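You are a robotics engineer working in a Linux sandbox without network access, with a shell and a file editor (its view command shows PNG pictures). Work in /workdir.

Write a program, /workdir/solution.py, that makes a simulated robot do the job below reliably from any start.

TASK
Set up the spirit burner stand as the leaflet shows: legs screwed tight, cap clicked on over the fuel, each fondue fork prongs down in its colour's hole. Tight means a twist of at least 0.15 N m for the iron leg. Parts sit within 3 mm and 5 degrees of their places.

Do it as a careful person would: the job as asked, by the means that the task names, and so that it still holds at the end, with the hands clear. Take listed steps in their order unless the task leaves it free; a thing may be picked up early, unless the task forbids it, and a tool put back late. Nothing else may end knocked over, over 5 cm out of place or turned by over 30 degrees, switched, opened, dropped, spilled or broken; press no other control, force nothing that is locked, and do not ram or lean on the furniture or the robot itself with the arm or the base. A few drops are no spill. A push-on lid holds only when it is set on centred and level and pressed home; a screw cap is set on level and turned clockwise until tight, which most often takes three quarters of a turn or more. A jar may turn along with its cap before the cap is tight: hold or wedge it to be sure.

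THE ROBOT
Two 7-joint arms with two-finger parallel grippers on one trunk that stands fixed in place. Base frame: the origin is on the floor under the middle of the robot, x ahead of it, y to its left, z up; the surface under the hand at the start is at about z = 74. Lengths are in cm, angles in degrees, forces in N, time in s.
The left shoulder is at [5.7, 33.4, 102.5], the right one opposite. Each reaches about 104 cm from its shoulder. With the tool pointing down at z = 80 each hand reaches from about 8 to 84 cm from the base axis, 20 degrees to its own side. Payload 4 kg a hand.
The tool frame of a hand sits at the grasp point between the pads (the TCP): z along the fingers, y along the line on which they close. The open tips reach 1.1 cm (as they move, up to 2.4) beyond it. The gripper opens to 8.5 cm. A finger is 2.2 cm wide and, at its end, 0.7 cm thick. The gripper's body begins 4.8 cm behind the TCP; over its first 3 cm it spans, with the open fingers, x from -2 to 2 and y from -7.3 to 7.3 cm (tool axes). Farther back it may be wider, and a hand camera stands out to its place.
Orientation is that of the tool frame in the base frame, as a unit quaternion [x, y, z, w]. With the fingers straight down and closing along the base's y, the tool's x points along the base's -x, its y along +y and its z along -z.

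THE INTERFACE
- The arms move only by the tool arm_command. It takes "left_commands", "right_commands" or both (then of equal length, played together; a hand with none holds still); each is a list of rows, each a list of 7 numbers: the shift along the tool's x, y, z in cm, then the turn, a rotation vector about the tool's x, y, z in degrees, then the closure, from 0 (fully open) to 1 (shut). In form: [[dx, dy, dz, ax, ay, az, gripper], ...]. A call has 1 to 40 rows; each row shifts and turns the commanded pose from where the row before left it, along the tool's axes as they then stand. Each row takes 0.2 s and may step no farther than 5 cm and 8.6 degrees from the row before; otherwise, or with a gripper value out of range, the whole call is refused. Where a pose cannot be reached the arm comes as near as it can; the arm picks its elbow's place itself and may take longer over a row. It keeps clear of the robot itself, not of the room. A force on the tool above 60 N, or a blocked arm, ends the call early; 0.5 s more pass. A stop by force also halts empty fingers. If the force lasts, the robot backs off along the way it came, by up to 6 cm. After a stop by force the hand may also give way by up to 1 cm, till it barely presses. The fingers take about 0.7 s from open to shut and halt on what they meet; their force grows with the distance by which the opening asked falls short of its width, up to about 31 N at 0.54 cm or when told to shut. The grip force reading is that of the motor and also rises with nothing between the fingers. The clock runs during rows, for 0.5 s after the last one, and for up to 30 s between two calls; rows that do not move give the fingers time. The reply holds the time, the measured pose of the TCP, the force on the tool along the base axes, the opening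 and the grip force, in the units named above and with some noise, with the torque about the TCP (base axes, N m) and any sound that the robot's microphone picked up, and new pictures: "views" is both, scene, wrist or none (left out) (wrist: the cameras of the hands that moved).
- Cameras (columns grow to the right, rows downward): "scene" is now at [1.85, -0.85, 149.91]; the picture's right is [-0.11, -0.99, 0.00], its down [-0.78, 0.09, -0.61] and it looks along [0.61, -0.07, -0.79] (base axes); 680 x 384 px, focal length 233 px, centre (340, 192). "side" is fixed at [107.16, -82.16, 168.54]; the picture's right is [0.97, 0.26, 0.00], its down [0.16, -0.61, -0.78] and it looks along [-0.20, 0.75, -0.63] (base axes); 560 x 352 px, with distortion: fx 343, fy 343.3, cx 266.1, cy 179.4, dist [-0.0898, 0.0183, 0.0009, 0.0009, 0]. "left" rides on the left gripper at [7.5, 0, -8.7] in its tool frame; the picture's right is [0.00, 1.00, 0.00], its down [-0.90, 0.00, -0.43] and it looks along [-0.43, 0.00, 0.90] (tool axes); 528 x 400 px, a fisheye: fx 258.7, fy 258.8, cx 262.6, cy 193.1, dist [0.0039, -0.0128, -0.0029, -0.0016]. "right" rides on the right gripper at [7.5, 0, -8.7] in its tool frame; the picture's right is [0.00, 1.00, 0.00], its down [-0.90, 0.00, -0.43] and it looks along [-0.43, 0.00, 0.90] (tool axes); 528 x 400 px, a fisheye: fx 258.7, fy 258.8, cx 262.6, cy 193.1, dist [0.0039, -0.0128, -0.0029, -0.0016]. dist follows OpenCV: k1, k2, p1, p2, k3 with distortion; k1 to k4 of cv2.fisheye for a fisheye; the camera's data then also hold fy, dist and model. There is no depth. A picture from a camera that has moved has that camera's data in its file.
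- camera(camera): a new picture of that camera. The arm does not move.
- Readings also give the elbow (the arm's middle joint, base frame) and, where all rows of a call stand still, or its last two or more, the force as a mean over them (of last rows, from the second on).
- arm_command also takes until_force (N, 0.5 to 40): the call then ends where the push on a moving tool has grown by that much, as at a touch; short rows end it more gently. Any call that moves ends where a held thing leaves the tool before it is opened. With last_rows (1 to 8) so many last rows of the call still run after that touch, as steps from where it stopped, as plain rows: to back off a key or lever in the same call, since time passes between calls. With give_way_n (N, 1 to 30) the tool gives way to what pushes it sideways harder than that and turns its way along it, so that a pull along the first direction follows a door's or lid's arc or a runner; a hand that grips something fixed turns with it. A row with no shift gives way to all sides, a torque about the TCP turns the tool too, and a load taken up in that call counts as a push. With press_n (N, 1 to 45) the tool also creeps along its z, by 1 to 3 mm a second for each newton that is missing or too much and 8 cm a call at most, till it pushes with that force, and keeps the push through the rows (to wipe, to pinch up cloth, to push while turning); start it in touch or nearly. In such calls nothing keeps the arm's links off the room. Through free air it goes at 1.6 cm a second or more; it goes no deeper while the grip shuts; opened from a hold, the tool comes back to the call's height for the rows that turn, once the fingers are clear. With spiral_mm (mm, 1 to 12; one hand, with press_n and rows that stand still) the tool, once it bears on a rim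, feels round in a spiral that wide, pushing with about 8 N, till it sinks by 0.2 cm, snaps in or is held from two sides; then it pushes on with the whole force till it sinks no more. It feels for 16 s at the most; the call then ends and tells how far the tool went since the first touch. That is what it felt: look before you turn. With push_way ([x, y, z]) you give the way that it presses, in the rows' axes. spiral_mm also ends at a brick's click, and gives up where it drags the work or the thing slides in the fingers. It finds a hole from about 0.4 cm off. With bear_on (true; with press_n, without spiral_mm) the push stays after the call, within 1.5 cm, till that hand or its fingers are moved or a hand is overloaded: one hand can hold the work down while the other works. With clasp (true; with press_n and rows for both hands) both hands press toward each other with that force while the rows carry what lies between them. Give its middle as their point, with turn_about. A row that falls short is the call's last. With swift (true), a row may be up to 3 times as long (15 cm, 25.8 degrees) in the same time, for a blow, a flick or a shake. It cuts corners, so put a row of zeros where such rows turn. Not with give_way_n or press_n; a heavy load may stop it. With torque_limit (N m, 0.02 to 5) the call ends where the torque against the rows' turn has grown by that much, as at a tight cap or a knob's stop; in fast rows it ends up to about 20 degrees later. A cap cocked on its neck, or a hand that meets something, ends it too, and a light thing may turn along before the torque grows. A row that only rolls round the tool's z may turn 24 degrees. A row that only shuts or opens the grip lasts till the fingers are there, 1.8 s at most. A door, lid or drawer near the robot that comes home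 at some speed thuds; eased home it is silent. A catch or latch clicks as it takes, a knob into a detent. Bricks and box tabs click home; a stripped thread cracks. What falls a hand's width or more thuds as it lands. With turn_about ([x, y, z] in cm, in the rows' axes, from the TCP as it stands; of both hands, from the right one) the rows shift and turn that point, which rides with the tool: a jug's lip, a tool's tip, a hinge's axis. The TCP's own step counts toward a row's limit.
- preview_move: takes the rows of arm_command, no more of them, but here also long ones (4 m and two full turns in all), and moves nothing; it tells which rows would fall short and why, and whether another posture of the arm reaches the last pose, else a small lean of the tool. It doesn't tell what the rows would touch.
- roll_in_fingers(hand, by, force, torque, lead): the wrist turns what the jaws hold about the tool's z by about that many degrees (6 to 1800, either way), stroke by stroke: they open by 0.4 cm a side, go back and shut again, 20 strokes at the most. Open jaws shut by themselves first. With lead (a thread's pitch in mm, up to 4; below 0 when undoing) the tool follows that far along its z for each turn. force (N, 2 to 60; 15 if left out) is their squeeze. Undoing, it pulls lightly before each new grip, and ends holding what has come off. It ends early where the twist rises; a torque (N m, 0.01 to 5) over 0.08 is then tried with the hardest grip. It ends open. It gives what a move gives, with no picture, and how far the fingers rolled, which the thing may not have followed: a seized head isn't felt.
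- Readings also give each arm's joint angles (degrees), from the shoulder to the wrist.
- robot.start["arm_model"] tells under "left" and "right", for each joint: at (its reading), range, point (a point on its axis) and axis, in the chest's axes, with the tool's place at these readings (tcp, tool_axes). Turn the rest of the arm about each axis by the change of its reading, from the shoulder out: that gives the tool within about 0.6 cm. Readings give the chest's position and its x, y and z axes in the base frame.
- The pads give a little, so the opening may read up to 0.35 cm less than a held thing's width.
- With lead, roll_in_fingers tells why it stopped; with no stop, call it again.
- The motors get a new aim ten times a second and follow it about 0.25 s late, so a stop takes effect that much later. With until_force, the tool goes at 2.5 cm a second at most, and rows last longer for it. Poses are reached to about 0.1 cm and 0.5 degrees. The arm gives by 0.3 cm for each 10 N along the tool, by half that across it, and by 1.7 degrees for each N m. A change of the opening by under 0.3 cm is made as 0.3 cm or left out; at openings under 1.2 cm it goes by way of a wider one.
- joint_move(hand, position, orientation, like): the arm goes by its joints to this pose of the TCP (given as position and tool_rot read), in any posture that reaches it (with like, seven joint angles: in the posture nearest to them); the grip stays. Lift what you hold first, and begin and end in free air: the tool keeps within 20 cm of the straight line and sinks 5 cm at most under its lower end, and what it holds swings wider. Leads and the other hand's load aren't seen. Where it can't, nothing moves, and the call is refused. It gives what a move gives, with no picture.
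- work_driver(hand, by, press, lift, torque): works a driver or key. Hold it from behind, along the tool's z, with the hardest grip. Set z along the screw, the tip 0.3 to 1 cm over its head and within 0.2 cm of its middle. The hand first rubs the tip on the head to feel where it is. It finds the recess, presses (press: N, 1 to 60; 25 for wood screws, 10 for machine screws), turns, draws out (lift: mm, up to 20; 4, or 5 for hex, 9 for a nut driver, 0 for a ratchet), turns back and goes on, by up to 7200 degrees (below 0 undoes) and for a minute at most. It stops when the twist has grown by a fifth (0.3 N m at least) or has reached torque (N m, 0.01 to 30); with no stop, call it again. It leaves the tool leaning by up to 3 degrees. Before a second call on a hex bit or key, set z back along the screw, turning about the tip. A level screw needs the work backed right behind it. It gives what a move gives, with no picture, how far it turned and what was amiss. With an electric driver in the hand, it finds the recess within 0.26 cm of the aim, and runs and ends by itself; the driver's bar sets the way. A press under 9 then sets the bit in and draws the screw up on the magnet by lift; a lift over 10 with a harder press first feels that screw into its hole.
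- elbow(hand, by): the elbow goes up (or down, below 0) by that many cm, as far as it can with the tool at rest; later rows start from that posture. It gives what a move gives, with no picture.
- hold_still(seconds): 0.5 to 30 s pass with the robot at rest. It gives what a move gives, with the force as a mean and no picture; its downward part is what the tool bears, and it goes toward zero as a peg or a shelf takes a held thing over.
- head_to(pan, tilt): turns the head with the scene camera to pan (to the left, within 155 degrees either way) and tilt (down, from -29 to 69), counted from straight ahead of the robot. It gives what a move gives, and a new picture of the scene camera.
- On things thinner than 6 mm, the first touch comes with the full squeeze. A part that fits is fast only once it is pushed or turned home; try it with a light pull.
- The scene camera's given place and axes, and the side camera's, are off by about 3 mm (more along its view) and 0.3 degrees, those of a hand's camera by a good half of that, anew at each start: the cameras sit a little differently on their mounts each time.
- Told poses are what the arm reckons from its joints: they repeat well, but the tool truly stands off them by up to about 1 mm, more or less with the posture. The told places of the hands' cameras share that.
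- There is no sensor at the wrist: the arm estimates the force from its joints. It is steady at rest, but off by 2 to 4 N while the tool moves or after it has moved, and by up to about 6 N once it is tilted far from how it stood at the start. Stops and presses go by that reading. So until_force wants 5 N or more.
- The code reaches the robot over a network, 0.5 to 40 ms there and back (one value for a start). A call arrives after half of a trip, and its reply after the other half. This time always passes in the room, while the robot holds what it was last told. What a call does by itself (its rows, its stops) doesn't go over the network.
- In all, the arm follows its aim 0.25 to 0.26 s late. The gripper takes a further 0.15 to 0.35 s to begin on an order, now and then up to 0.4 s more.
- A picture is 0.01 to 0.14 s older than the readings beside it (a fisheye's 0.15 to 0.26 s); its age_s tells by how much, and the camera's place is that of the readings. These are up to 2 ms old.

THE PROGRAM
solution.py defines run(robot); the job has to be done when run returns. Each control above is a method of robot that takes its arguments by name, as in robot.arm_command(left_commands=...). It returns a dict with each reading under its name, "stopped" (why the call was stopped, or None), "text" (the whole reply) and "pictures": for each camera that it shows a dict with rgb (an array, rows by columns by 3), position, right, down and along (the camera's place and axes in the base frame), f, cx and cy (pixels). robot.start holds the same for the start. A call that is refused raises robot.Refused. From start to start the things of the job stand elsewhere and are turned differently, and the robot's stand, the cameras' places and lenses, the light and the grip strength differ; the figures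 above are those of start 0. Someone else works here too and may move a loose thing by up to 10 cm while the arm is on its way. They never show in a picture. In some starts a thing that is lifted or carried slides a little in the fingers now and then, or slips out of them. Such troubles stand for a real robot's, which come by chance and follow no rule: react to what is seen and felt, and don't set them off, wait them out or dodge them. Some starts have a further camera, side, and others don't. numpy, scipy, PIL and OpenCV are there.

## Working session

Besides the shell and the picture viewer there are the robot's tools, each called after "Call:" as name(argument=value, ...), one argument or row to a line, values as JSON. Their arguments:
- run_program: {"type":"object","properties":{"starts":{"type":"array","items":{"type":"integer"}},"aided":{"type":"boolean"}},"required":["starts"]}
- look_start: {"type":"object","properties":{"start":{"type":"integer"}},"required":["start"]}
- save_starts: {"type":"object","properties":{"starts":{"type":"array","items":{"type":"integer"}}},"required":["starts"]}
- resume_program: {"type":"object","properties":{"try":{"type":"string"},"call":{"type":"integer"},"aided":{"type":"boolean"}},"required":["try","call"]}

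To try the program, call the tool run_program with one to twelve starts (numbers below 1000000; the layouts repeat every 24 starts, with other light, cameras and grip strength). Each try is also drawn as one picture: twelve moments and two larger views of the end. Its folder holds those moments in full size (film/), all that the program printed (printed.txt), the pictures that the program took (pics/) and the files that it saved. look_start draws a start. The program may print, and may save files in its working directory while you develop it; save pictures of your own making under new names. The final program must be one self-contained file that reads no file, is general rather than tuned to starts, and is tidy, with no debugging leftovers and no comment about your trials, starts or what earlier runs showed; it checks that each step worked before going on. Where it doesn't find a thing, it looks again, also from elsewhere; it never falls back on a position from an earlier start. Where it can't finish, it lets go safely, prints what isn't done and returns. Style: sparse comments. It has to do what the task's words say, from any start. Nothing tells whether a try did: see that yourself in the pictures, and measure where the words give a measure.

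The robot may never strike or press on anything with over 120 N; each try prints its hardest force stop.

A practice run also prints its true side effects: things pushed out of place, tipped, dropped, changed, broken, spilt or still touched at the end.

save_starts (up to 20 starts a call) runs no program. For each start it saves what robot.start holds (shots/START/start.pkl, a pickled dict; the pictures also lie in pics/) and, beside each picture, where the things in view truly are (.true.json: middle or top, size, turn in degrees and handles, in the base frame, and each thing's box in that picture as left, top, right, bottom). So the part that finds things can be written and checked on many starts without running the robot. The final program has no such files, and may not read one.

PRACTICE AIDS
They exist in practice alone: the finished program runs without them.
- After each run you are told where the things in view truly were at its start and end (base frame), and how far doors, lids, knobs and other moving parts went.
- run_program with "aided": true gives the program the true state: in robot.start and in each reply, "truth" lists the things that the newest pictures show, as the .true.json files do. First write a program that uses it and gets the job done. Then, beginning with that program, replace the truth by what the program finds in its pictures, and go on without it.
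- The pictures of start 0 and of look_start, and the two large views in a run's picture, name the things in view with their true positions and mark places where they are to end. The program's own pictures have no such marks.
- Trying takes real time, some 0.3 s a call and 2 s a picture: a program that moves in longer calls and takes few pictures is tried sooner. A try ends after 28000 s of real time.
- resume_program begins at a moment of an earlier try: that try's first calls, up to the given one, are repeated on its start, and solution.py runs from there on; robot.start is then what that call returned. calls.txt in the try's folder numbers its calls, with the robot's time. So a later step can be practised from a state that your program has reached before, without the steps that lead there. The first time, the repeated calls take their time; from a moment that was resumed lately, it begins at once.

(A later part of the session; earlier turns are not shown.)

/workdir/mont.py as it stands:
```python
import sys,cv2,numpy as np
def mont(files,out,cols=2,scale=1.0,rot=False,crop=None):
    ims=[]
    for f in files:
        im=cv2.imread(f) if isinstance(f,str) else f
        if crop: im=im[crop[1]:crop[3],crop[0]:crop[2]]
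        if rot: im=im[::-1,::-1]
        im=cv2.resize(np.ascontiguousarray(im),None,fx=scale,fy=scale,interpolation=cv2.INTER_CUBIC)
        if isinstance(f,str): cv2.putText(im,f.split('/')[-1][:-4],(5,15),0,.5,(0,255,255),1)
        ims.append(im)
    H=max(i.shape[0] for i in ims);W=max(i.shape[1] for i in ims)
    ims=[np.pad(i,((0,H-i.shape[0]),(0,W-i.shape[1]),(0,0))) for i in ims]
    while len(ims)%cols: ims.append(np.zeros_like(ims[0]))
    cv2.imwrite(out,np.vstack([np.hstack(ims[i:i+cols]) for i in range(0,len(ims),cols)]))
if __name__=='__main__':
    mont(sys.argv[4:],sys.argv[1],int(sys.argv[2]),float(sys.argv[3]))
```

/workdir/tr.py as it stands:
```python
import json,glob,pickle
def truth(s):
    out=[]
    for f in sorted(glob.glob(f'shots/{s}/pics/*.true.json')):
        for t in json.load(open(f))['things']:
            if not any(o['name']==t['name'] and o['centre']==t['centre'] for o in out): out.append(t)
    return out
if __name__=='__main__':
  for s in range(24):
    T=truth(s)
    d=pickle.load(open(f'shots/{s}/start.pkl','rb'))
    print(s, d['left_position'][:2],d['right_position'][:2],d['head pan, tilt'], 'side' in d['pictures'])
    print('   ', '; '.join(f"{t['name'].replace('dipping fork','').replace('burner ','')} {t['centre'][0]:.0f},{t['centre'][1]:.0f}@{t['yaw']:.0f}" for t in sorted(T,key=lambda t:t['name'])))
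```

```bash
cd /workdir && cat src/k_handler.py src/l_job.py src/z_run.py
```

```text
class Handler:
    """Picks parts up, carries them and sets them down."""

    def __init__(self, world, sight, chooser):
        self.world, self.sight, self.chooser = world, sight, chooser

    def reach_for(self, part, plan):
        """Brings the open fingers around the part, looking on the way."""
        arm = plan.arm
        arm.other.park()
        arm.grip(plan.hold.gape)
        arm.travel(plan.above_part)
        planned, jaws = part.pose @ plan.grip, hand_spheres(plan.hold.gape)
        for distance in (3.5, 0.0, None):
            if not self.sight.locate(part, arm.look(), 0 if distance is None else 13) and distance is not None:
                part.sure = False
                raise Failed(f"the {part.name} is not where it was")
            tool = part.pose @ plan.grip
            room = arm.planner.hand_room(tool.p[None], tool.R[None], jaws, self.chooser.skipped(part))[0][0]
            if norm(tool.p - planned.p) > 0.4 + 0.4 * (distance or 0) or norm(tool.twist_to(planned)) > 8 or room < 0:
                raise Failed(f"the {part.name} has moved")
            planned = tool
            if distance is not None and arm.line(tool.back(distance), 0.8, until_force=9):
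                part.sure = False
                raise Failed(f"the fingers met something at the {part.name}")
        arm.settle(planned)

    def grasp(self, part, plan):
        arm = plan.arm
        part.spoilt.append(plan.grip)
        self.reach_for(part, plan)
        arm.grip(0)
        if abs(arm.opening - plan.hold.width) > 0.4 or arm.opening < 0.25:
            part.sure = False
            raise Failed(f"the fingers missed the {part.name}")
        part.spoilt.pop()

    def take(self, part, plan):
        self.grasp(part, plan)
        plan.arm.load = Load(part, plan.grip.inverse(), plan.hold)

    def pick(self, part, plan):
        arm = plan.arm
        self.take(part, plan)
        arm.line(arm.pose + LIFT * UP, 1.0)
        view = arm.look()
        self.check_load(arm, view)
        if isinstance(part, Ring):
            # Its holes show best now, with the lit table behind them.
            turned = self.sight.fit(part, [view], part.pose, [0.03, 0.03, 0, 0, 0, 3], NARROW)
            arm.load.in_tool = arm.pose.inverse() @ turned.pose
        if isinstance(part, Fork) and part.is_reversed(part.pose, view):
            arm.load.in_tool = part.spun(arm.load.in_tool)
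            raise Failed(f"the {part.name} is held the wrong way round")

    def check_load(self, arm, view):
        """Measures how the part lies in the fingers, where it slides mostly downward, a fork lengthwise."""
        load = arm.load
        part, before, across = load.part, view.tool @ load.in_tool, view.tool.R[:, 1]
        level = unit(np.cross(across, -UP))
        axes = before.R if isinstance(part, Fork) else np.c_[level, across, np.cross(level, across)]
        pads = Pose(view.tool.back(0.8 - finger_tip(arm.opening)).p, axes)
        before = part.trued(before, view, pads)
        fit = self.sight.fit(part, [view], before, part.steady, NARROW, pads)
        for drop in (0, 0.8, 1.6, 3.2, -0.8, -1.6) if fit.score < 0.85 else ():
            slid = self.sight.fit(part, [view], before + drop * pads.z, part.sliding, WIDE, pads)
            fit = slid if slid.score > fit.score + 0.12 else fit
            if fit.score > 0.7:
                break
        seen = part.trued(fit.pose if fit.score > 0.4 else before, view, pads)
        load.in_tool = view.tool.inverse() @ seen
        part.pose = arm.pose @ load.in_tool

    def bring_to(self, arm, pose):
        """Moves the held part straight to this pose, stopping at a touch."""
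        return arm.line(pose @ arm.load.in_tool.inverse(), 1.0, until_force=9)

    def lower(self, arm, pose, entry):
        """Lowers the held part till it bears on something; returns how far above the pose that is."""
        tool, above = pose @ arm.load.in_tool.inverse(), (entry + 0.3) * UP
        if not (self.bring_to(arm, pose + above) or arm.settle(tool + above)):
            arm.line(tool + -0.6 * UP, 0.14, until_force=6)
        return arm.load.part.pose.p[2] - pose.p[2]

    def feel(self, arm):
        """Feels round for the seat; tells whether the part sank in or is held from two sides."""
        down = arm.pose.R.T @ -UP
        reply = arm.rows(np.zeros((8, 6)), press_n=7, spiral_mm=3, push_way=down.tolist())
        return "held from two sides" in reply["text"]

    def let_go(self, arm):
        load = arm.load
        arm.release(min(load.hold.width + load.part.play, load.hold.gape))
        arm.line(arm.pose.back(HOVER - 2), 1.5)

    def set_down(self, plan):
        arm, part = plan.arm, plan.arm.load.part
        arm.travel(plan.above_goal, plan.way)
        self.check_load(arm, arm.look())
        if self.lower(arm, plan.goal + plan.drop * UP, 0.3) > 0.8:
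            raise Failed(f"the {part.name} met something on the way down")
        self.let_go(arm)
        part.pose = plan.goal
        part.sure = self.sight.locate(part, arm.look())

    def move(self, part, plan):
        """Takes the part to a place on the table."""
        self.pick(part, plan)
        self.set_down(plan)

    def put_aside(self, arm):
        """Lays the held part on a free spot or, failing that, on whatever is under it."""
        part = arm.load.part
        arm.line(arm.pose + 5 * UP, 1.0, until_force=12)
        plan = self.chooser.way_down(arm)
        try:
            if plan:
                self.set_down(plan)
        finally:
            if arm.load:
                part.sure = False
                arm.line(Pose(at_height(arm.pose.p, TABLE), arm.pose.R), 0.4, until_force=6)
                self.let_go(arm)

    def drag(self, plan):
        arm, board = plan.arm, self.world.board
        shift = plan.goal.p - board.pose.p
        self.grasp(board, plan)
        start = arm.pose
        arm.line(start + shift, 0.5, until_force=25)
        self.world.put(board, board.pose + (arm.pose.p - start.p) * [1, 1, 0])
        arm.grip(plan.hold.gape)
        arm.line(arm.pose.back(HOVER), 1.5)
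        board.sure = False
        self.sight.locate(board, arm.look())


class Step:
    """A part and its place on the anchor.

    It is lowered from rise, can first meet something at entry and is in when under leeway, all above that place.
    """

    def __init__(self, part, anchor, place, rise, entry, leeway, finish=None):
        self.part, self.anchor, self.place, self.finish = part, anchor, place, finish
        self.rise, self.entry, self.leeway = rise, entry, leeway
        self.finished = False

    @property
    def pose(self):
        return self.anchor.pose @ self.place

    def goal(self):
        poses = self.part.places(self.pose)
        # Seen along their row, the forks hide each other.
        hidden = [isinstance(self.part, Fork) and abs(wrap(pose.yaw - self.anchor.pose.yaw - 90, 180)) < 20 for pose in poses]
        return Goal(poses, self.rise, isinstance(self.part, Leg), 2.0 * np.array(hidden))

    def is_met(self, extra_height=0.0):
        """Whether the part, as last seen, is in its place."""
        part, off = self.part, self.pose.inverse() @ self.part.pose
        return (norm(off.p[:2]) < part.tolerance and abs(off.p[2]) < part.tolerance + extra_height
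                and between(off.z, UP) < 10 and abs(wrap(off.yaw, part.symmetry)) < 4.5)


class Job:
    def __init__(self, robot):
        self.link, self.world = Link(robot), World()
        self.arms = left, right = [Arm(hand, self.link, self.world) for hand in HANDS]
        left.other, right.other = right, left
        self.sight, self.chooser = Sight(self.world, self.arms), Chooser(self.world, self.arms)
        self.finder = Finder(self.link, self.world, self.arms, self.sight, self.chooser)
        self.handler = Handler(self.world, self.sight, self.chooser)
        world, board = self.world, self.world.board
        self.steps = [Step(world.cup, board, flat(2 * UP), 9, 0.7, 0.4),
                      Step(world.tin, world.cup, flat(0.4 * UP), 9, 2.0, 1.1),
                      Step(world.cap, world.cup, flat(1.4 * UP), 9, 1.8, 0.6, self.click),
                      *(Step(leg, board, flat(stud), 5.5, 0.8, 0.66, self.screw) for leg, stud in zip(world.legs, Board.studs)),
                      Step(world.ring, board, flat(10.5 * UP), 4.5, 0.9, 0.45),
                      Step(world.pot, world.ring, flat(0.82 * UP), 4.5, 0.8, 0.4),
                      *(Step(fork, board, flat(Board.holes[fork.colour] - 5 * UP), 8, 5, 2.0, self.prop) for fork in world.forks)]

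    def run(self):
        tasks = [("look over the table", self.begin),
                 *((f"fit the {step.part.name}", lambda step=step: self.fit(step)) for step in self.steps),
                 ("check the stand", self.review)]
        for number, (name, task) in enumerate(tasks):
            if not self.insist(task):
                print("Not done:", "; ".join(name for name, _ in tasks[number:]))
                break
        self.insist(self.stand_clear)

    def insist(self, task, attempts=8):
        for _ in range(attempts):
            try:
                task()
                return True
            except Exception as trouble:
                print(f"{self.link.readings['clock']:.0f} s: {trouble}")
                self.recover()
        return False

    def recover(self):
        for arm in self.arms:
            try:
                if arm.load and not arm.load.fast:
                    self.handler.put_aside(arm)
                elif not arm.is_parked:
                    arm.release(min(arm.opening + 1.5, 8.5))
                    arm.line(arm.pose.back(5), 1.5, until_force=12)
            except Exception as trouble:
                print(trouble)

    def stand_clear(self):
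        for arm in self.arms:
            arm.park()

    def begin(self):
        for arm in self.arms:
            if not arm.is_parked:
                arm.line(Pose(at_height(arm.pose.p, 107), arm.pose.R))
                arm.look()
        view = self.finder.head_view()
        for arm in self.arms:
            arm.look()
        self.sight.find_table(view)
        self.finder.find_leaflet()

    def fetch_board(self):
        """Slides the board nearer if a hand could not turn a leg on every stud."""
        world, chooser = self.world, self.chooser
        for _ in range(8):
            self.finder.find(world.board)
            if chooser.stretch(world.board.pose) < 72.2 or all(leg.home for leg in world.legs):
                return
            shift, in_the_way = chooser.board_shift()
            if not in_the_way:
                self.handler.drag(chooser.drag(shift))
                continue
            part = in_the_way[0]
            plan = chooser.staging(part, part.laid, False, keep_out=chooser.board_sweep(shift))
            if not plan:
                raise Failed(f"the {part.name} cannot be moved out of the board's way")
            self.handler.move(part, plan)
        raise Failed("the board does not come within reach")

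    def way_to(self, step):
        """A transfer that takes the part to its place, after moving it to where that can be done."""
        part, chooser = step.part, self.chooser
        for _ in range(7):
            self.finder.find(part)
            goal, is_fork = step.goal(), isinstance(part, Fork)
            lies = not is_fork and part.pose.z[2] < 0.7
            plan = None if lies else chooser.transfer(part, goal, True)
            if plan:
                return plan
            plan = chooser.staging(part, part.laid if is_fork else part.stood, lies, goal)
            plan = plan or lies and chooser.staging(part, part.laid, False)
            if plan:
                self.handler.move(part, plan)
            elif not self.make_room(part, step.pose.p):
                break
        part.sure = False
        raise Failed(f"no way is found to bring the {part.name} to its place")

    def make_room(self, part, place):
        """Moves away the loose part that is nearest to this one or to its place; tells whether it could."""
        def gap(points):
            return np.minimum(norm((points - part.centre)[..., :2]), norm((points - place)[..., :2])).min(-1) - 13

        loose = [other for other in self.world.known([part]) if isinstance(other, Part) and other.home is None]
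        for other in sorted(loose, key=lambda other: gap(other.pose @ other.skin)):
            plan = gap(other.pose @ other.skin) < 0 and self.chooser.staging(other, other.laid, False, keep_out=gap)
            if plan:
                self.handler.move(other, plan)
                return True
        return False

    def fit(self, step):
        part, world, handler = step.part, self.world, self.handler
        self.finder.refresh()
        self.fetch_board()
        if part is world.pot:
            step.place = flat(step.place.p, world.board.pose.yaw + 230 - world.ring.pose.yaw)
        part.hints += [step.pose] * step.finished
        self.finder.find(part)
        if step.finished and step.is_met():
            return self.fasten(step)
        step.finished, on_stud = False, isinstance(part, Leg) and step.is_met(step.leeway)
        plan = self.way_to(step)
        arm, step.place = plan.arm, step.anchor.pose.inverse() @ plan.goal
        if on_stud:
            handler.take(part, plan)
        else:
            handler.pick(part, plan)
            self.check_hold(arm.load)
            arm.travel(plan.above_goal, plan.way)
            self.link.sounds.clear()
            self.insert(arm, step)
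        if step.finish:
            step.finish(arm)
        step.finished = True
        handler.let_go(arm)
        self.verify(step, arm.look())

    def check_hold(self, load):
        if isinstance(load.part, Leg) and load.slide > 1.1:
            raise Failed(f"the {load.part.name} has slid too far to be screwed in")

    def insert(self, arm, step):
        part, handler = step.part, self.handler
        for beyond in (0, 0, 0.2, -0.2):
            self.aim(arm, step)
            height = handler.lower(arm, step.pose + beyond * unit(np.cross(arm.pose.R[:, 1], UP)), step.entry)
            if -0.5 < height < step.leeway:
                return
            if 0 < height < step.entry + 0.5 and not isinstance(part, Fork):
                held = handler.feel(arm)
                if part.pose.p[2] - step.pose.p[2] < step.leeway + 0.25 * held:
                    return
            arm.line(arm.pose + (step.pose.p[2] + step.rise - part.pose.p[2]) * UP)
        raise Failed(f"the {part.name} does not go into its place")

    def aim(self, arm, step):
        """Measures the held part and its place, from above it and again from close over it."""
        world, part, anchor, views = self.world, step.part, step.anchor, []
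        for height in (None, step.entry + 1.0):
            if height is not None:
                self.handler.bring_to(arm, step.pose + height * UP)
            view = arm.look()
            self.handler.check_load(arm, view)
            self.check_hold(arm.load)
            for solid in part.solids:
                view.hide(part.pose @ solid.skin())
            views.append(view)
            if not self.follow_board(views, [part]):
                world.board.sure = False
                if not self.sight.locate(world.board, view):
                    raise Failed("the board is not where it was")
                views = [view]
            if anchor is not world.board:
                fit = self.sight.fit(anchor, views, world.board.pose @ anchor.home, [0.06, 0.06, 0, 0, 0, 0], (2.5, 2), skip=[part])
                anchor.pose = fit.pose if fit.score > 0.5 else anchor.pose

    def follow_board(self, views, skip=()):
        """Corrects the board's pose, which should not have changed much; false if it is plainly not there."""
        board = self.world.board
        fit = self.sight.fit(board, views, board.pose, [0.3, 0.3, 0, 0, 0, 1], (10, *NARROW), skip=skip)
        if fit.score > 0.5:
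            self.world.put(board, fit.pose)
        return fit.score > 0.5 or fit.count < 40

    def fasten(self, step):
        """From now on the part goes along with the board."""
        part = step.part
        part.pose = part.pose if isinstance(part, (Pot, Fork)) else step.pose
        part.home = self.world.board.pose.inverse() @ part.pose

    def verify(self, step, view=None):
        """Checks by sight that the part has stayed in its place; returns the view that shows it."""
        part, used = step.part, []
        for _ in range(4):
            part.pose, part.home = step.pose, None
            if view is None:
                arm, joints = self.chooser.viewpoint(part, used)
                if arm is None:
                    break
                view = self.finder.view_from(arm, joints)
            if self.follow_board([view]):
                part.pose = step.pose
                if self.sight.locate(part, view, 0) and step.is_met():
                    self.fasten(step)
                    return view
            used.append(view.pose.p)
            view = None
        part.sure = self.world.board.sure = False
        raise Failed(f"the {part.name} is not seen in its place")

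    def review(self):
        """Looks again at the parts that stand loose, and refits any that has left its place."""
        view = None
        for step in self.steps:
            if step.part.home is None:
                view = self.fit(step)
            elif isinstance(step.part, (Pot, Fork)):
                view = self.verify(step, view)

    def click(self, arm):
        for force in (32, 42):
            if "snap" not in " ".join(self.link.sounds):
                arm.rows(np.zeros((8, 6)), press_n=force)
        if "snap" not in " ".join(self.link.sounds):
            raise Failed("the cap does not click")
        arm.line(arm.pose + 0.05 * UP)

    def screw(self, arm):
        """Turns the leg till it is tight; between bouts the fingers go back to the middle of its collar."""
        arm.load.fast, height = True, self.world.board.pose.p[2] + Board.studs[0, 2] + Leg.collar + 1.5
        for bout in range(5):
            text = arm.call("roll_in_fingers", hand=arm.hand, by=1800, force=25, torque=0.22, lead=0.8)["text"]
            slip = re.search(r"at about ([\d.]+) N m", text)
            if "rose to the torque" in text or bout > 1 and slip and float(slip[1]) > 0.165:
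                return
            if abs(arm.pose.p[2] - height) > 0.4:
                arm.grip(Leg.width + 0.8)
                arm.line(Pose(at_height(arm.pose.p, height), arm.pose.R), 0.5, until_force=9)
        raise Failed("the leg does not get tight")

    def prop(self, arm):
        """Brings the fork's points to the side of the hole on which it leans, so that it stays upright."""
        fork = arm.load.part.pose
        for aside, up in ((0, 0.4), (0.75, 0.4), (0.75, 0.05)):
            self.handler.bring_to(arm, fork @ Pose([aside, 0, up]))


def run(robot):
    Job(robot).run()
```

```bash
cd /workdir && cat src/i_choice.py src/g_arm.py
```

```text
HOVER, LIFT = 8.0, 4.0
HANDY = vec(54, 0, TABLE)


def distinct(poses):
    """The different poses, and which of them each given one is."""
    keys = np.round([np.r_[pose.p * 5, pose.R.ravel() * 20] + 0.317 for pose in poses])
    _, first, which = np.unique(keys, axis=0, return_index=True, return_inverse=True)
    return [poses[i] for i in first], which.ravel()


def aimed_at(point, distance, yaw, tilt):
    """The tool pose whose camera sees the point from that far."""
    R = tool_axes(yaw, tilt)
    return Pose(point - R @ (MOUNT @ (distance * unit([0, -0.1, 1]))), R)


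class Transfer:
    """An arm, its hold and grip on the part, the goal, the postures above both ends and a way between them."""
    drop, way = 0.0, ()

    def __init__(self, cost, arm, hold, grip, goal, above_part, above_goal):
        self.cost, self.arm, self.hold, self.grip, self.goal = cost, arm, hold, grip, goal
        self.above_part, self.above_goal = above_part, above_goal


class Goal:
    """Poses for a part, the height from which it is lowered there, and whether the hand twirls it."""

    def __init__(self, poses, rise=LIFT, twirl=False, costs=0.0):
        self.poses, self.rise, self.twirl, self.costs = poses, rise, twirl, np.reshape(costs, (-1, 1))


class Chooser:
    """Chooses arms, grips, viewpoints and free spots."""

    def __init__(self, world, arms):
        self.world, self.arms = world, arms

    def rate(self, arm, poses, grips, run, hands, skip, near):
        tools, which = distinct([pose @ grip for pose in poses for grip in grips])
        others = arm.other.spheres(arm.other.planner.parked)
        cost, joints = arm.planner.postures([run(tool) for tool in tools], hands, others, near, skip)
        return cost[which].reshape(len(poses), -1), joints[which].reshape(len(poses), -1, 7)

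    def skipped(self, part):
        if part is self.world.board:
            return [Board.plate, Board.seat]
        return [part, self.world.rest] if isinstance(part, Fork) else [part]

    def grip_costs(self, part, hold):
        """Grips like those that have failed cost more."""
        return hold.costs + [sum(norm(grip.twist_to(bad)) < 25 for bad in part.spoilt) ** 2 / 2 for grip in hold.grips]

    def picks(self, arm, part, poses, hold):
        """The cost of taking the part from each pose by each grip, and the posture above it."""
        jaws = hand_spheres(hold.gape)
        cost, joints = self.rate(arm, poses, hold.grips, lambda tool: [tool.back(HOVER), tool.back(3), tool, tool + LIFT * UP],
                                 [(jaws, 0.8), *[(jaws, 0.2)] * 3], self.skipped(part), arm.joints)
        return cost + self.grip_costs(part, hold), joints

    def puts(self, arm, part, goal, hold, grips, near):
        """The cost of setting the part down in each pose by each grip, and the posture above it."""
        jaws = low = hand_spheres(min(hold.width + part.play, hold.gape))
        if goal.twirl:
            low = np.concatenate([np.c_[jaws[:, :3] @ turn(UP, a), jaws[:, 3]] for a in range(0, 360, 30)])
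        cost, joints = self.rate(arm, goal.poses, grips, lambda tool: [tool + goal.rise * UP, tool, tool.back(HOVER - 2)],
                                 [(jaws, 0.6), (low, 0.15), (jaws, 0.3)], [part], near)
        return cost + goal.costs, joints

    def transfer(self, part, goal, fine):
        """The best way to take the part to the goal, or None."""
        plans = []
        for arm, hold in itertools.product(self.arms, part.holds(part.pose, fine)):
            (first,), (starts,) = self.picks(arm, part, [part.pose], hold)
            first = first + 0.7 * (not arm.other.is_parked)
            good = [i for i in np.argsort(first)[:max(24, 1500 // len(goal.poses))] if np.isfinite(first[i])]
            if not good:
                continue
            second, ends = self.puts(arm, part, goal, hold, [hold.grips[i] for i in good], starts[good[0]])
            total = first[good] + second + joint_distance(starts[good], ends) / 120 + 2 * (starts[good, 5] * ends[..., 5] < 0)
            plans += [Transfer(total[i, j], arm, hold, hold.grips[good[j]], goal.poses[i], starts[good[j]], ends[i, j])
                      for i, j in np.argwhere(np.isfinite(total))]
        for _ in range(4):
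            if not plans:
                break
            plan = min(plans, key=lambda plan: plan.cost)
            arm = plan.arm
            lifted = arm.planner.like(part.pose @ plan.grip + LIFT * UP, plan.above_part)
            plan.way = Roadmap(arm.planner, lifted, plan.above_goal, plan.hold.width, Load(part, plan.grip.inverse(), plan.hold),
                               arm.other.spheres(arm.other.planner.parked)).route(arm.rng)
            if plan.way:
                return plan
            plans = [other for other in plans if other.arm is not arm or 50 < joint_distance(other.above_part, plan.above_part)
                     + joint_distance(other.above_goal, plan.above_goal)]
        return None

    def onward(self, part, poses, goal):
        """The cost of going on from each pose to the goal; with no goal, that of a fine hold alone."""
        level = [lying(pose.p, bearing(pose.z)) if pose.z[2] < 0.7 else pose for pose in poses]
        (hold,), totals = part.holds(level[0], True), []
        for arm in self.arms:
            ends = self.puts(arm, part, goal, hold, hold.grips, arm.planner.parked)[0].min(0) if goal else 0
            totals.append((self.picks(arm, part, level, hold)[0] + ends).min(1))
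        return np.min(totals, 0)

    def spots(self, part, stances, keep_out=None):
        """Sets of free poses on the table, the handiest first."""
        world = self.world
        spots = lattice(np.arange(34, 78, 3.0), np.arange(-45, 46, 3.0), [TABLE])
        spots = spots[world.room(spots[:, None] + UP, 0.0, [part]) >= 4]
        rank = norm((spots - HANDY) * [1.5, 1, 1]) + 0.5 * norm(spots - part.centre)
        while len(spots) and np.isfinite(rank.min()):
            spot = spots[np.argmin(rank)]
            rank[np.argmin(rank)] = np.inf
            poses = stances(spot)
            points = np.array([pose @ part.skin for pose in poses])
            free = world.room(points, 0.0, [part]) > 2.5
            free &= ((points[..., :2] > world.low + 3) & (points[..., :2] < world.high - 6)).all((1, 2))
            if keep_out is not None:
                free &= keep_out(points) > 2.5
            if free.any():
                rank[norm(spots - spot) < 5] = np.inf
                yield [pose for pose, good in zip(poses, free) if good]

    def staging(self, part, stances, fine, goal=None, keep_out=None):
        """The best way to take the part to a free spot from which the goal is in reach, or None."""
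        if not any(np.isfinite(self.picks(arm, part, [part.pose], hold)[0]).any()
                   for arm in self.arms for hold in part.holds(part.pose, fine)):
            return None
        found = []
        for poses in itertools.islice(self.spots(part, stances, keep_out), 30):
            costs = self.onward(part, poses, goal)
            good = np.flatnonzero(np.isfinite(costs))
            plan = self.transfer(part, Goal([poses[i] for i in good], costs=costs[good]), fine) if len(good) else None
            found += [plan] if plan else []
            if len(found) == 3:
                break
        return min(found, key=lambda plan: plan.cost, default=None)

    def way_down(self, arm):
        """A way to lay the held part on a free spot, as low as the fingers allow, or None."""
        part, hold, grip = arm.load.part, arm.load.hold, arm.load.in_tool.inverse()
        spots = list(itertools.islice(self.spots(part, lambda spot: part.laid(spot) + part.stood(spot)), 15))
        for drop, poses in itertools.product((0, 0.6, 1.2), spots):
            costs, ends = self.puts(arm, part, Goal([pose + drop * UP for pose in poses]), hold, [grip], arm.joints)
            if np.isfinite(costs.min()):
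                plan = Transfer(costs.min(), arm, hold, grip, poses[np.argmin(costs)], None, ends[np.argmin(costs), 0])
                plan.drop = drop
                return plan
        return None

    def stretch(self, board_pose):
        """How far an arm must stretch to turn a leg on the farthest stud."""
        wrists = board_pose @ Board.studs + 45 * UP
        return np.min([norm(wrists - arm.planner.chain.points[1]) for arm in self.arms], 0).max()

    def board_sweep(self, shift):
        """A measure of how near sets of points are to the board's way."""
        poses = [self.world.board.pose + part * shift for part in np.linspace(0, 1, 9)]
        return lambda points: np.min([Board.plate.distance(pose, points * [1, 1, 0] + (TABLE + 1) * UP).min(-1)
                                      for pose in poses], 0)

    def board_shift(self):
        """The handiest shift that brings all studs within reach, and the parts in its way."""
        world, options = self.world, []
        loose = [thing for thing in world.known([world.board]) if thing.home is None]
        for length, way in itertools.product(range(2, 25), range(100, 261, 10)):
            shift = length * heading(way)
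            edge = (world.board.pose + shift) @ world.board.skin
            if self.stretch(world.board.pose + shift) < 71 and (edge[:, :2] > world.low + 1).all():
                gap = self.board_sweep(shift)
                hit = [thing for thing in loose if gap(thing.pose @ thing.skin) < 1.2]
                if all(isinstance(thing, Part) for thing in hit):
                    options.append((length + 8 * len(hit), shift, hit))
        if not options:
            raise Failed("there is no room to bring the board nearer")
        return min(options, key=lambda option: option[0])[1:]

    def drag(self, shift):
        """The best way to take the board by its seat and slide it."""
        board, options = self.world.board, []
        (hold,) = board.holds(board.pose, False)
        jaws = hand_spheres(hold.gape)
        for arm in self.arms:
            (costs,), (joints,) = self.rate(
                arm, [board.pose], hold.grips, lambda tool: [tool.back(HOVER), tool, tool + shift, tool.back(HOVER) + shift],
                [(jaws, 0.5)] * 4, self.skipped(board), arm.joints)
            costs = costs + self.grip_costs(board, hold)
            best = np.argmin(costs)
            options.append(Transfer(costs[best], arm, hold, hold.grips[best], board.pose + shift, joints[best], None))
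        plan = min(options, key=lambda option: option.cost)
        if not np.isfinite(plan.cost):
            raise Failed("no hand reaches the board")
        return plan

    def viewpoint(self, thing, used):
        """An arm and a posture for a close look at the thing, away from the eyes used before."""
        point = thing.pose @ thing.pivot
        tools = [aimed_at(point, 19 + 0.6 * thing.radius, yaw, tilt) for yaw in range(0, 360, 30) for tilt in (-25, -5, 15, 35)]
        eyes = np.array([tool @ MOUNT.p for tool in tools])
        skin = thing.pose @ thing.skin[::max(1, len(thing.skin) // 30)] + 0.3 * UP
        costs = np.array([abs(between(eye - point, UP) - thing.slant) / 20
                          + 5 * (1 - self.world.in_sight(skin, eye, [thing]).mean())
                          + sum(4 * np.exp(-norm(eye - other) / 8) for other in used) for eye in eyes])
        return self.best_posture(tools, costs)

    def best_posture(self, tools, costs):
        options = []
        for arm in self.arms:
            (cost,), (joints,) = self.rate(arm, [HERE], tools, lambda tool: [tool], [(hand_spheres(8.5), 2.5)], (), arm.joints)
            cost = cost + costs + 0.7 * (not arm.other.is_parked)
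            options.append((cost.min(), arm, joints[np.argmin(cost)]))
        cost, arm, joints = min(options, key=lambda option: option[0])
        return (arm, joints) if np.isfinite(cost) else (None, None)


class Slipped(Failed):
    pass


class Link:
    """The robot, with its newest readings."""

    def __init__(self, robot):
        self.robot, self.readings, self.sounds = robot, dict(robot.start), []

    def call(self, control, **arguments):
        try:
            reply = getattr(self.robot, control)(**arguments)
        except self.robot.Refused as refusal:
            raise Failed(f"{control} was refused: {refusal}") from None
        self.readings.update(reply)
        if reply.get("heard"):
            self.sounds.append(str(reply["heard"]))
        return reply


GRIPPER_EDGES = np.concatenate([
    segment(np.multiply(a, mirror), np.multiply(b, mirror), np.multiply(out, mirror), DARK, norm(np.subtract(a, b)) / 5.5)
    for mirror in ((1, 1, 1), (1, -1, 1))
    for a, b, out in (((0.7, -4.26, 1.04), (-0.4, -4.26, 1.04), Y), ((-1.01, -4.26, 0.16), (-1.02, -4.26, -2.05), Y),
                      ((0.86, -5.48, -0.26), (0.78, -5.54, -1.92), -Y), ((1.27, -7.28, -4.52), (1.23, -7.09, -6.33), -Y),
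                      ((1.93, -2.75, -5.18), (1.97, -2.27, -5.74), Y), ((1.92, -3.51, -6.04), (1.9, -2.88, -6.79), -Y),
                      ((-1.08, -6.04, -5.06), (-1.1, -5.87, -6.39), Y), ((1.36, -1.31, -5.07), (1.36, -0.79, -5.07), UP),
                      ((1.35, -0.53, -5.12), (1.39, -0.13, -5.25), UP))])


class Arm:
    def __init__(self, hand, link, world):
        start = link.readings
        chest = Pose(start["chest position"], np.array(start["chest axes"]).T)
        self.hand, self.link, self.world = hand, link, world
        self.planner = Planner(hand, Kinematics(start["arm_model"][hand], chest), world)
        self.other, self.load = None, None
        self.closure = 1 - min(self.opening / 8.5, 1)
        self.mount, self.own_views = MOUNT, []
        self.rng = np.random.default_rng(1)

    def read(self, name):
        return np.array(self.link.readings[f"{self.hand}_{name}"], float)

    @property
    def pose(self):
        return Pose(self.read("position"), Rotation.from_quat(self.read("tool_rot")).as_matrix())

    @property
    def joints(self):
        return self.read("joint angles")

    @property
    def opening(self):
        return float(self.read("opening"))

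    @property
    def is_parked(self):
        return joint_distance(self.joints, self.planner.parked) < 15

    def spheres(self, joints=None):
        points, radii, _, _ = self.planner.links((self.joints if joints is None else joints)[None])
        return np.c_[points[0], radii]

    def call(self, control, **arguments):
        reply = self.link.call(control, **arguments)
        if self.load and not self.load.fast:
            part = self.load.part
            if self.opening < 0.6 * self.load.hold.width - 0.1:
                self.load, part.sure = None, False
                raise Slipped(f"the {part.name} slipped out of the fingers")
            part.pose = self.pose @ self.load.in_tool
        return reply

    def rows(self, rows, **options):
        rows = [[*map(float, row), float(self.closure)] for row in rows]
        for first in range(0, len(rows), 40):
            reply = self.call("arm_command", **{f"{self.hand}_commands": rows[first:first + 40]}, **options)
            if reply["stopped"]:
                break
        return reply

    def line(self, goal, step=2.0, **options):
        """Moves straight; tells whether it was stopped on the way."""
        start = self.pose
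        twist, shift = start.twist_to(goal), goal.p - start.p
        count = int(max(norm(shift) / step, norm(twist) / 6)) + 1
        rows = [[*start.toward(goal, i / count).R.T @ shift / count, *twist / count] for i in range(count)]
        return bool(self.rows(rows, **options)["stopped"])

    def settle(self, goal):
        """Works off what the last move left over; tells whether the tool bears on something."""
        free = self.read("force")
        for _ in range(4):
            if norm(goal.p - self.pose.p) < 0.025 and norm(self.pose.twist_to(goal)) < 0.15:
                break
            self.line(goal)
            if norm(self.read("force") - free) > 9:
                return True
        return False

    def grip(self, opening):
        self.closure = float(np.clip(1 - opening / 8.5, 0, 1))
        self.rows(np.zeros((2, 6)))

    def release(self, opening):
        self.load = None
        self.grip(opening)

    def travel(self, goal, planned=()):
        """Goes to these joint angles by a free way; where a swing fails, by another."""
        for attempt in range(4):
            if joint_distance(self.joints, goal) < 0.3:
                return
            way = Roadmap(self.planner, self.joints, goal, self.opening, self.load, self.other.spheres()).route(self.rng, planned)
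            planned = ()
            try:
                if not way:
                    raise Failed(f"the {self.hand} arm finds no free way")
                for stop in way:
                    for q in np.linspace(self.joints, stop, attempt + 2)[1:]:
                        self.swing(q)
                return
            except Failed as trouble:
                if isinstance(trouble, Slipped) or attempt == 3:
                    raise

    def swing(self, q):
        pose = self.planner.pose(q)
        reply = self.call("joint_move", hand=self.hand, position=pose.p.tolist(), like=q.tolist(),
                          orientation=Rotation.from_matrix(pose.R).as_quat().tolist())
        if reply["stopped"]:
            raise Failed(f"the {self.hand} arm was stopped: {reply['stopped']}")

    def park(self):
        if not self.is_parked:
            self.travel(self.planner.parked)

    def look(self):
        self.call("hold_still", seconds=0.5)
        picture = self.call("camera", camera=self.hand)["pictures"][self.hand]
        if self.opening > 8.45 and len(self.own_views) < 8:
            self.calibrate(picture)
        return View(picture, self.mount, self.opening)

    def calibrate(self, picture):
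        """Finds how the camera sits on the hand from the open gripper's outline."""
        view = View(picture)
        view.pose = MOUNT
        self.own_views.append(view)
        slack = [0.25, 0.25, 0.3, 0.2, 0.2, 0.2]
        fit = Fit(self.own_views, lambda eye: GRIPPER_EDGES, HERE, slack, (18, 10, 5, 3, 2), HERE)
        if fit.score > 0.5:
            self.mount = fit.pose.inverse() @ MOUNT
```

```bash
cd /workdir && cat x_flip.py && cat vw.py | head -80 && cat lib.py | head -40 && ls runs | tail -20 && cat dev_log.py
```

```text
def run(robot):
    job = STATE["job"] = Job(robot); STATE["link"] = job.link
    w, ch, out = job.world, job.chooser, []
    job.begin(); job.finder.refresh()
    _locate, _grasps = Sight.locate, Round.grasps
    def locate(self, thing, view, reach=13):
        if isinstance(thing, Round) and thing.pose.z[2] < 0.7:
            save(view, "close", thing); return True
        return _locate(self, thing, view, reach)
    def save(v, kind, thing=None):
        out.append(dict(png=cv2.imencode(".png", v.rgb.astype(np.uint8))[1], free=cv2.imencode(".png", v.free)[1], cam=(v.pose.p, v.pose.R), kind=kind, n=STATE["n"],
                        name=thing.name if thing else "board", tool=(v.pose.p, v.pose.R), lens=(v.focal, v.centre, v.lens), bounds=(w.low, w.high), truth=STATE.get("truth"),
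                        world={t.name: (t.pose.p, t.pose.R) for t in w.known()}))
        pickle.dump(out, open("wide.pkl", "wb"))
    def grasps(self, pose, fine):
        if pose.z[2] > 0.7:
            return [(pinch(pose.p, pose.yaw + yaw, tilt, self.width, pose.p[2] + 0.3), 0) for yaw in range(0, 360, 30) for tilt in (45, -45)]
        if pose.z[2] > -0.7:
            return lying_grasps(pose @ ((self.height - 1.7) * UP), bearing(pose.z) + 180, self.width, 1.4, True)
        return _grasps(self, pose, fine)
    Sight.locate, Round.grasps = locate, grasps
    onward = Chooser.onward
    Chooser.onward = lambda self, part, poses, goal: np.zeros(len(poses))
    parts = (w.tin, w.cup, w.cap)
    for stance in ("side", "down"):
        for part in parts:
            if stance == "side": st = lambda spot: [lying(spot + part.width / 2 * UP, yaw) @ flat([0, 0, 0], roll) for yaw in range(0, 360, 30) for roll in range(0, 360, 30)]
            else: st = lambda spot: [Pose(spot + part.height * UP, turn(UP, yaw) @ turn(X, 180)) for yaw in range(0, 360, 30)]
            try:
                plan = ch.staging(part, st, False)
                job.handler.move(part, plan)
                part.pose = part.nearest(part.pose)
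                used = []
                for _ in range(3):
                    arm, joints = ch.viewpoint(part, used); v = job.finder.view_from(arm, joints); used.append(v.pose.p); save(v, "view", part)
            except Exception: _p(traceback.format_exc()[-300:]); job.recover()
        for v in job.finder.wide_views(): save(job.sight.painted(v, w.things).view, "wide")
        job.stand_clear()
        _p(stance, STATE["n"], [(t["name"], t["centre"], t["tilt"]) for t in job.link.call("camera", camera="scene")["truth"] if t["name"].split()[-1] in ("tin", "cup", "cap")])
from lib import *
def records(run):
    f=open(sorted(glob.glob(f'/workdir/runs/{run}*'))[0]+'/views.pkl','rb');img=None;out=[]
    while True:
        try: r=pickle.load(f)
        except EOFError: return out
        if r['png'] is not None: img=r['png']
        r['png']=img;out.append(r)
def view_of(r,mask=True):
    v=View.__new__(View);v.rgb=cv2.imdecode(r['png'],1).astype(np.float32);v.pose=Pose(*r['cam']);v.tool=Pose(*r['tool']);v.focal,v.centre,v.lens=r['lens'];v.free=cv2.imdecode(r['free'],0);return v
def world_of(r):
    w=World()
    for t in w.things:
        if t.name in r['world']: t.pose=Pose(*r['world'][t.name]);t.sure=True
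    return w,[t for t in w.things if t.name==r['name']][0]
def draw(v,pose,edges,found,label,px=480,full=False,gain=1.3):
    E=pose@edges[:,:3];found=np.zeros(len(E),bool) if found is None or len(found)!=len(E) else found
    P=v.project(E) if len(E) else np.array([[264,200.]]);c=(P.min(0)+P.max(0))/2;r=int(np.ptp(P,axis=0).max()/2*1.15+14)
    if full or r>170: c,r=(264,264),264
    S=max(1,round(px/2/r));im=show(v,[],S,gain)
    cs,_=cv2.findContours(cv2.resize(v.free,None,fx=S,fy=S,interpolation=cv2.INTER_NEAREST),cv2.RETR_LIST,cv2.CHAIN_APPROX_NONE);cv2.drawContours(im,cs,-1,(255,120,0),1)
    for u,k in zip(P,found): x,y=np.round((u+.5)*S-1).astype(int);cv2.rectangle(im,(x,y),(x+1,y+1),(0,255,0) if k else (0,0,255),-1)
    im=np.pad(im,((300*S,)*2,(300*S,)*2,(0,0)));x,y=((np.array(c)-r+300)*S).astype(int);im=cv2.resize(im[y:y+2*r*S,x:x+2*r*S],(px,px),interpolation=cv2.INTER_AREA)
    cv2.putText(im,label,(4,16),0,.5,(0,255,255),1);return im
if __name__=='__main__':
    R=records(sys.argv[1]);ims=[]
    for a in sys.argv[2:]:
        full=a.endswith('f');n,_,name=a.rstrip('f').partition(':')
        rs=[r for r in R if r['n']==int(n) and name in r['name']]
        r=rs[-1] if name else rs[0]
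        ims.append(draw(view_of(r),Pose(*r['pose']),r['edges'],r['found'],f"{r['n']} {r['name']} {r['score']:.2f}",480 if len(sys.argv)>5 else 640,full))
    mont(ims,'v/a.png',min(4,len(ims)))
import glob,pickle,json,time,sys,os
for _f in sorted(glob.glob('/workdir/src/[a-y]_*.py')): exec(compile(open(_f).read(),_f,'exec'))
np.set_printoptions(precision=3,suppress=True,linewidth=170)
from mont import mont
from tr import truth
def start(s): return pickle.load(open(f'/workdir/shots/{s}/start.pkl','rb'))
def loadpic(f):
    d=json.load(open(f[:-4]+'.json')); d={k:(np.array(v,float) if isinstance(v,list) else v) for k,v in d.items()}
    d['rgb']=cv2.imread(f)[:,:,::-1].copy(); return d
def show(view,pts=(),S=2,gain=1.0,crop=None,cols=((0,0,255),(0,255,0),(255,0,0),(255,0,255))):
    im=(255*(np.clip(view.rgb,0,255)/255)**(1/gain)).astype(np.uint8)[:,:,::-1]
    im=cv2.resize(im,None,fx=S,fy=S,interpolation=cv2.INTER_CUBIC)
    for k,P in enumerate(pts):
        for u in (view.project(P) if np.shape(P)[-1]==3 else np.array(P)):
            x,y=np.round((u+.5)*S-.5).astype(int)
            if 0<=x<im.shape[1]-1 and 0<=y<im.shape[0]-1: im[y:y+(2 if S>2 else 1),x:x+(2 if S>2 else 1)]=cols[k%4]
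    if crop is not None:
        c,r=crop;x,y=np.clip(np.array(c)-r,0,None).astype(int)*S;im=im[y:y+2*r*S,x:x+2*r*S]
    return im
def true_pose(t):
    c=np.array(t['centre'],float);n=t['name'];yaw=t['yaw']
    if n=='fondue board': return flat(at_height(c,t['foot_top_z'][0]),yaw)@Pose([-3.75,0,0])
    if 'dipping' in n:
        if t['tilt']>45: return lying(c+11*heading(yaw+90),yaw-90)
        return flat(c-11*UP,yaw)
    if n=='iron leg':
        if t['tilt']>45: return lying(c-4.7*heading(yaw),yaw)
        return flat(c-4.7*UP,yaw)
    if n=='fork rest': return flat(at_height(c,74),yaw+90)
    if 'leaflet' in n: return flat(at_height(c,74),yaw-90)@Pose([9.65,0,0])
    p=flat(c-t['size'][2]/2*UP,yaw)
    return p@Pose([-3.45,0,0]) if 'caquelon' in n else p
def fill(w,T):
    legs=iter(w.legs)
    for t in T:
        n=t['name']
        o={'fondue board':w.board,'burner cup':w.cup,'fuel tin':w.tin,'burner cap':w.cap,'pot ring':w.ring,'small caquelon':w.pot,'fork rest':w.rest}.get(n)
        if 'leaflet' in n:o=w.leaflet
        if n=='iron leg':o=next(legs)
        if 'dipping' in n:o=[f for f in w.forks if n.startswith(f.colour)][0]
037_start132
037_start133
037_start137
037_start139
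038_start1021
038_start1046
038_start1073
038_start1081
038_start1105
038_start112
038_start126
038_start2
038_start23
038_start30
038_start35
038_start97
039_start13
039_start16
039_start3
039_start35


import pickle, sys, time, traceback
np.set_printoptions(precision=2, suppress=True, linewidth=200)
LOG = open("log.txt", "w", buffering=1)
STATE = {}
def log(*a):
    print(f"[{STATE['link'].readings['clock']:.0f}s c{STATE.get('n', 0)}]", *a, file=LOG)
def wrap_method(cls, name, after=None, before=None):
    old = getattr(cls, name)
    def new(self, *a, **k):
        if before: before(self, *a, **k)
        r = old(self, *a, **k)
        if after: after(self, r, *a, **k)
        return r
    setattr(cls, name, new)
def _call(self, r, control, **k):
    STATE["n"] = STATE.get("n", 0) + 1
    if control == "camera": STATE["pic"] = STATE["n"]
    if r.get("heard"): log("  heard", r["heard"], control)
    if r["stopped"] and "until_force" not in k: log("  stopped", control, r["stopped"])
    if "spiral_mm" in k: log("  spiral", [l for l in r["text"].split("\n") if "touch" in l or "sank" in l or "stopped" in l])
    if control == "camera" and "truth" in r: STATE["truth"] = r["truth"]
    if r["stopped"] and "left the tool" in r["stopped"]: STATE["watch"] = [a.load.part.name for a in STATE["job"].arms if a.load]
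    if STATE.get("watch") and k.get("camera") == "scene" and "truth" in r:
        log("  LANDED", [(t["name"], t["centre"], t["tilt"]) for t in r["truth"] if STATE["watch"][0].split()[0 if "fork" in STATE["watch"][0] or "leg" in STATE["watch"][0] else -1] in t["name"]]); STATE["watch"] = None
    if control == "roll_in_fingers":
        log("  roll", r[k["hand"] + "_position"], [l for l in r["text"].split("\n") if not l.startswith(("left", "right", "chest", "head p", "clock", "truth"))][:6])
wrap_method(Link, "call", _call)
_swing = Arm.swing
def swing(self, q):
    try: return _swing(self, q)
    except Failed as e:
        log("  SWING", e, self.joints, q, self.pose.p, self.planner.pose(q).p); raise
Arm.swing = swing
def _fit(self, f, thing, views, pose, slack, reaches, frame=None, skip=()):
    if frame is not None and slack[3] != 3 or skip:
        log("    fit", thing.name, "hand" if frame is not None else "aim", f"{f.score:.2f}/{f.count}", f.shift, "sd", f.spread)
        keep(thing, views[-1], f, "fit")
wrap_method(Sight, "fit", _fit)
KEEP = open("views.pkl", "wb")
def keep(thing, v, f, kind):
    pickle.dump(dict(n=STATE["pic"], name=thing.name, kind=kind, cam=(v.pose.p, v.pose.R), tool=(v.tool.p, v.tool.R), pose=(f.pose.p, f.pose.R),
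                     edges=f.edges[:, :3].astype(np.float32), found=getattr(f, "found", None), score=f.score, truth=STATE.get("truth"), free=cv2.imencode(".png", v.free)[1],
                     png=cv2.imencode(".png", v.rgb.astype(np.uint8))[1] if STATE.get("kept") != STATE["pic"] else None,
                     lens=(v.focal, v.centre, v.lens), world={t.name: (t.pose.p, t.pose.R) for t in STATE["job"].world.known()}), KEEP)
    STATE["kept"] = STATE["pic"]; KEEP.flush()
for _n in ("leaning", "nearby"): wrap_method(Sight, _n, lambda s, r, *a: setattr(s, "last", r))
def _loc0(self, thing, view, reach=13): STATE["was"] = thing.pose
def _loc(self, ok, thing, view, reach=13):
    f = self.last
    log("  locate", thing.name, ok, f"{f.score:.2f}/{f.count}", "at", f.pose @ thing.pivot, "by", f.pose @ thing.pivot - STATE["was"] @ thing.pivot, f"{norm(STATE['was'].twist_to(f.pose)):.1f}deg")
    keep(thing, view, f, "locate")
wrap_method(Sight, "locate", _loc, _loc0)
wrap_method(Sight, "survey", lambda s, r, v, *a, **k: log("survey unsure:", [(t.name, (t.pose @ t.pivot)[:2].round().tolist()) for t in s.world.things if not t.sure and t.pose is not None and isinstance(t, (Part, Board))], "missing:", [t.name for t in s.world.things if t.pose is None]))
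wrap_method(Sight, "leaflet_in", lambda s, r, v: log("leaflet", round(r[0], 2), r[1].p[:2], round(r[1].yaw)))
wrap_method(Handler, "grasp", lambda s, r, part, plan: log("  grasped", plan.arm.opening), lambda s, part, plan: log("grasp", part.name, plan.arm.hand, f"cost {plan.cost:.1f} tilt {between((part.pose @ plan.grip).z, -UP):.0f}", "to", plan.goal.p))
wrap_method(Handler, "lower", lambda s, r, arm, pose, entry: log(f"  LOWERED {arm.load.part.name} {r:.2f}", "off", (arm.load.part.pose.p - pose.p)[:2], "F", arm.read("force")))
wrap_method(Job, "fasten", lambda s, r, step: log("DONE", step.part.name, step.part.home.p, f"{step.part.home.yaw:.1f} lean {between(step.part.home.z, UP):.1f}"))
def _print(*a):
    log("!!", *a); _p(*a)
    e = sys.exc_info()[1]
    if e is not None and not isinstance(e, Failed): log(traceback.format_exc()); _p("BUG", traceback.format_exc()[-500:])
_p, print_ = print, _print
def run(robot):
    if RESUME: robot.start.setdefault("arm_model", RESUME["model"])
    job = STATE["job"] = Job(robot); STATE["link"] = job.link
    job.steps = job.steps[:STEPS]
    globals()["print"] = lambda *a, **k: _p(*a, **k) if k else _print(*a)
    t = time.process_time()
    if RESUME:
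        for th in job.world.things:
            if th.name in RESUME["world"]: th.pose, th.sure = Pose(*map(np.array, RESUME["world"][th.name])), True
        done = RESUME["done"]
        for st in job.steps[:done]: st.part.home = job.world.board.pose.inverse() @ st.part.pose
        job.steps = job.steps[done:]
        STATE["n"] = 0; job.link.readings["arm_model"] = RESUME["model"]
    try: job.run()
    except Exception: print(traceback.format_exc()[-1200:])
    _p(f"end {job.link.readings['clock']:.0f} s, cpu {time.process_time() - t:.0f} s, calls {STATE['n']}")
```

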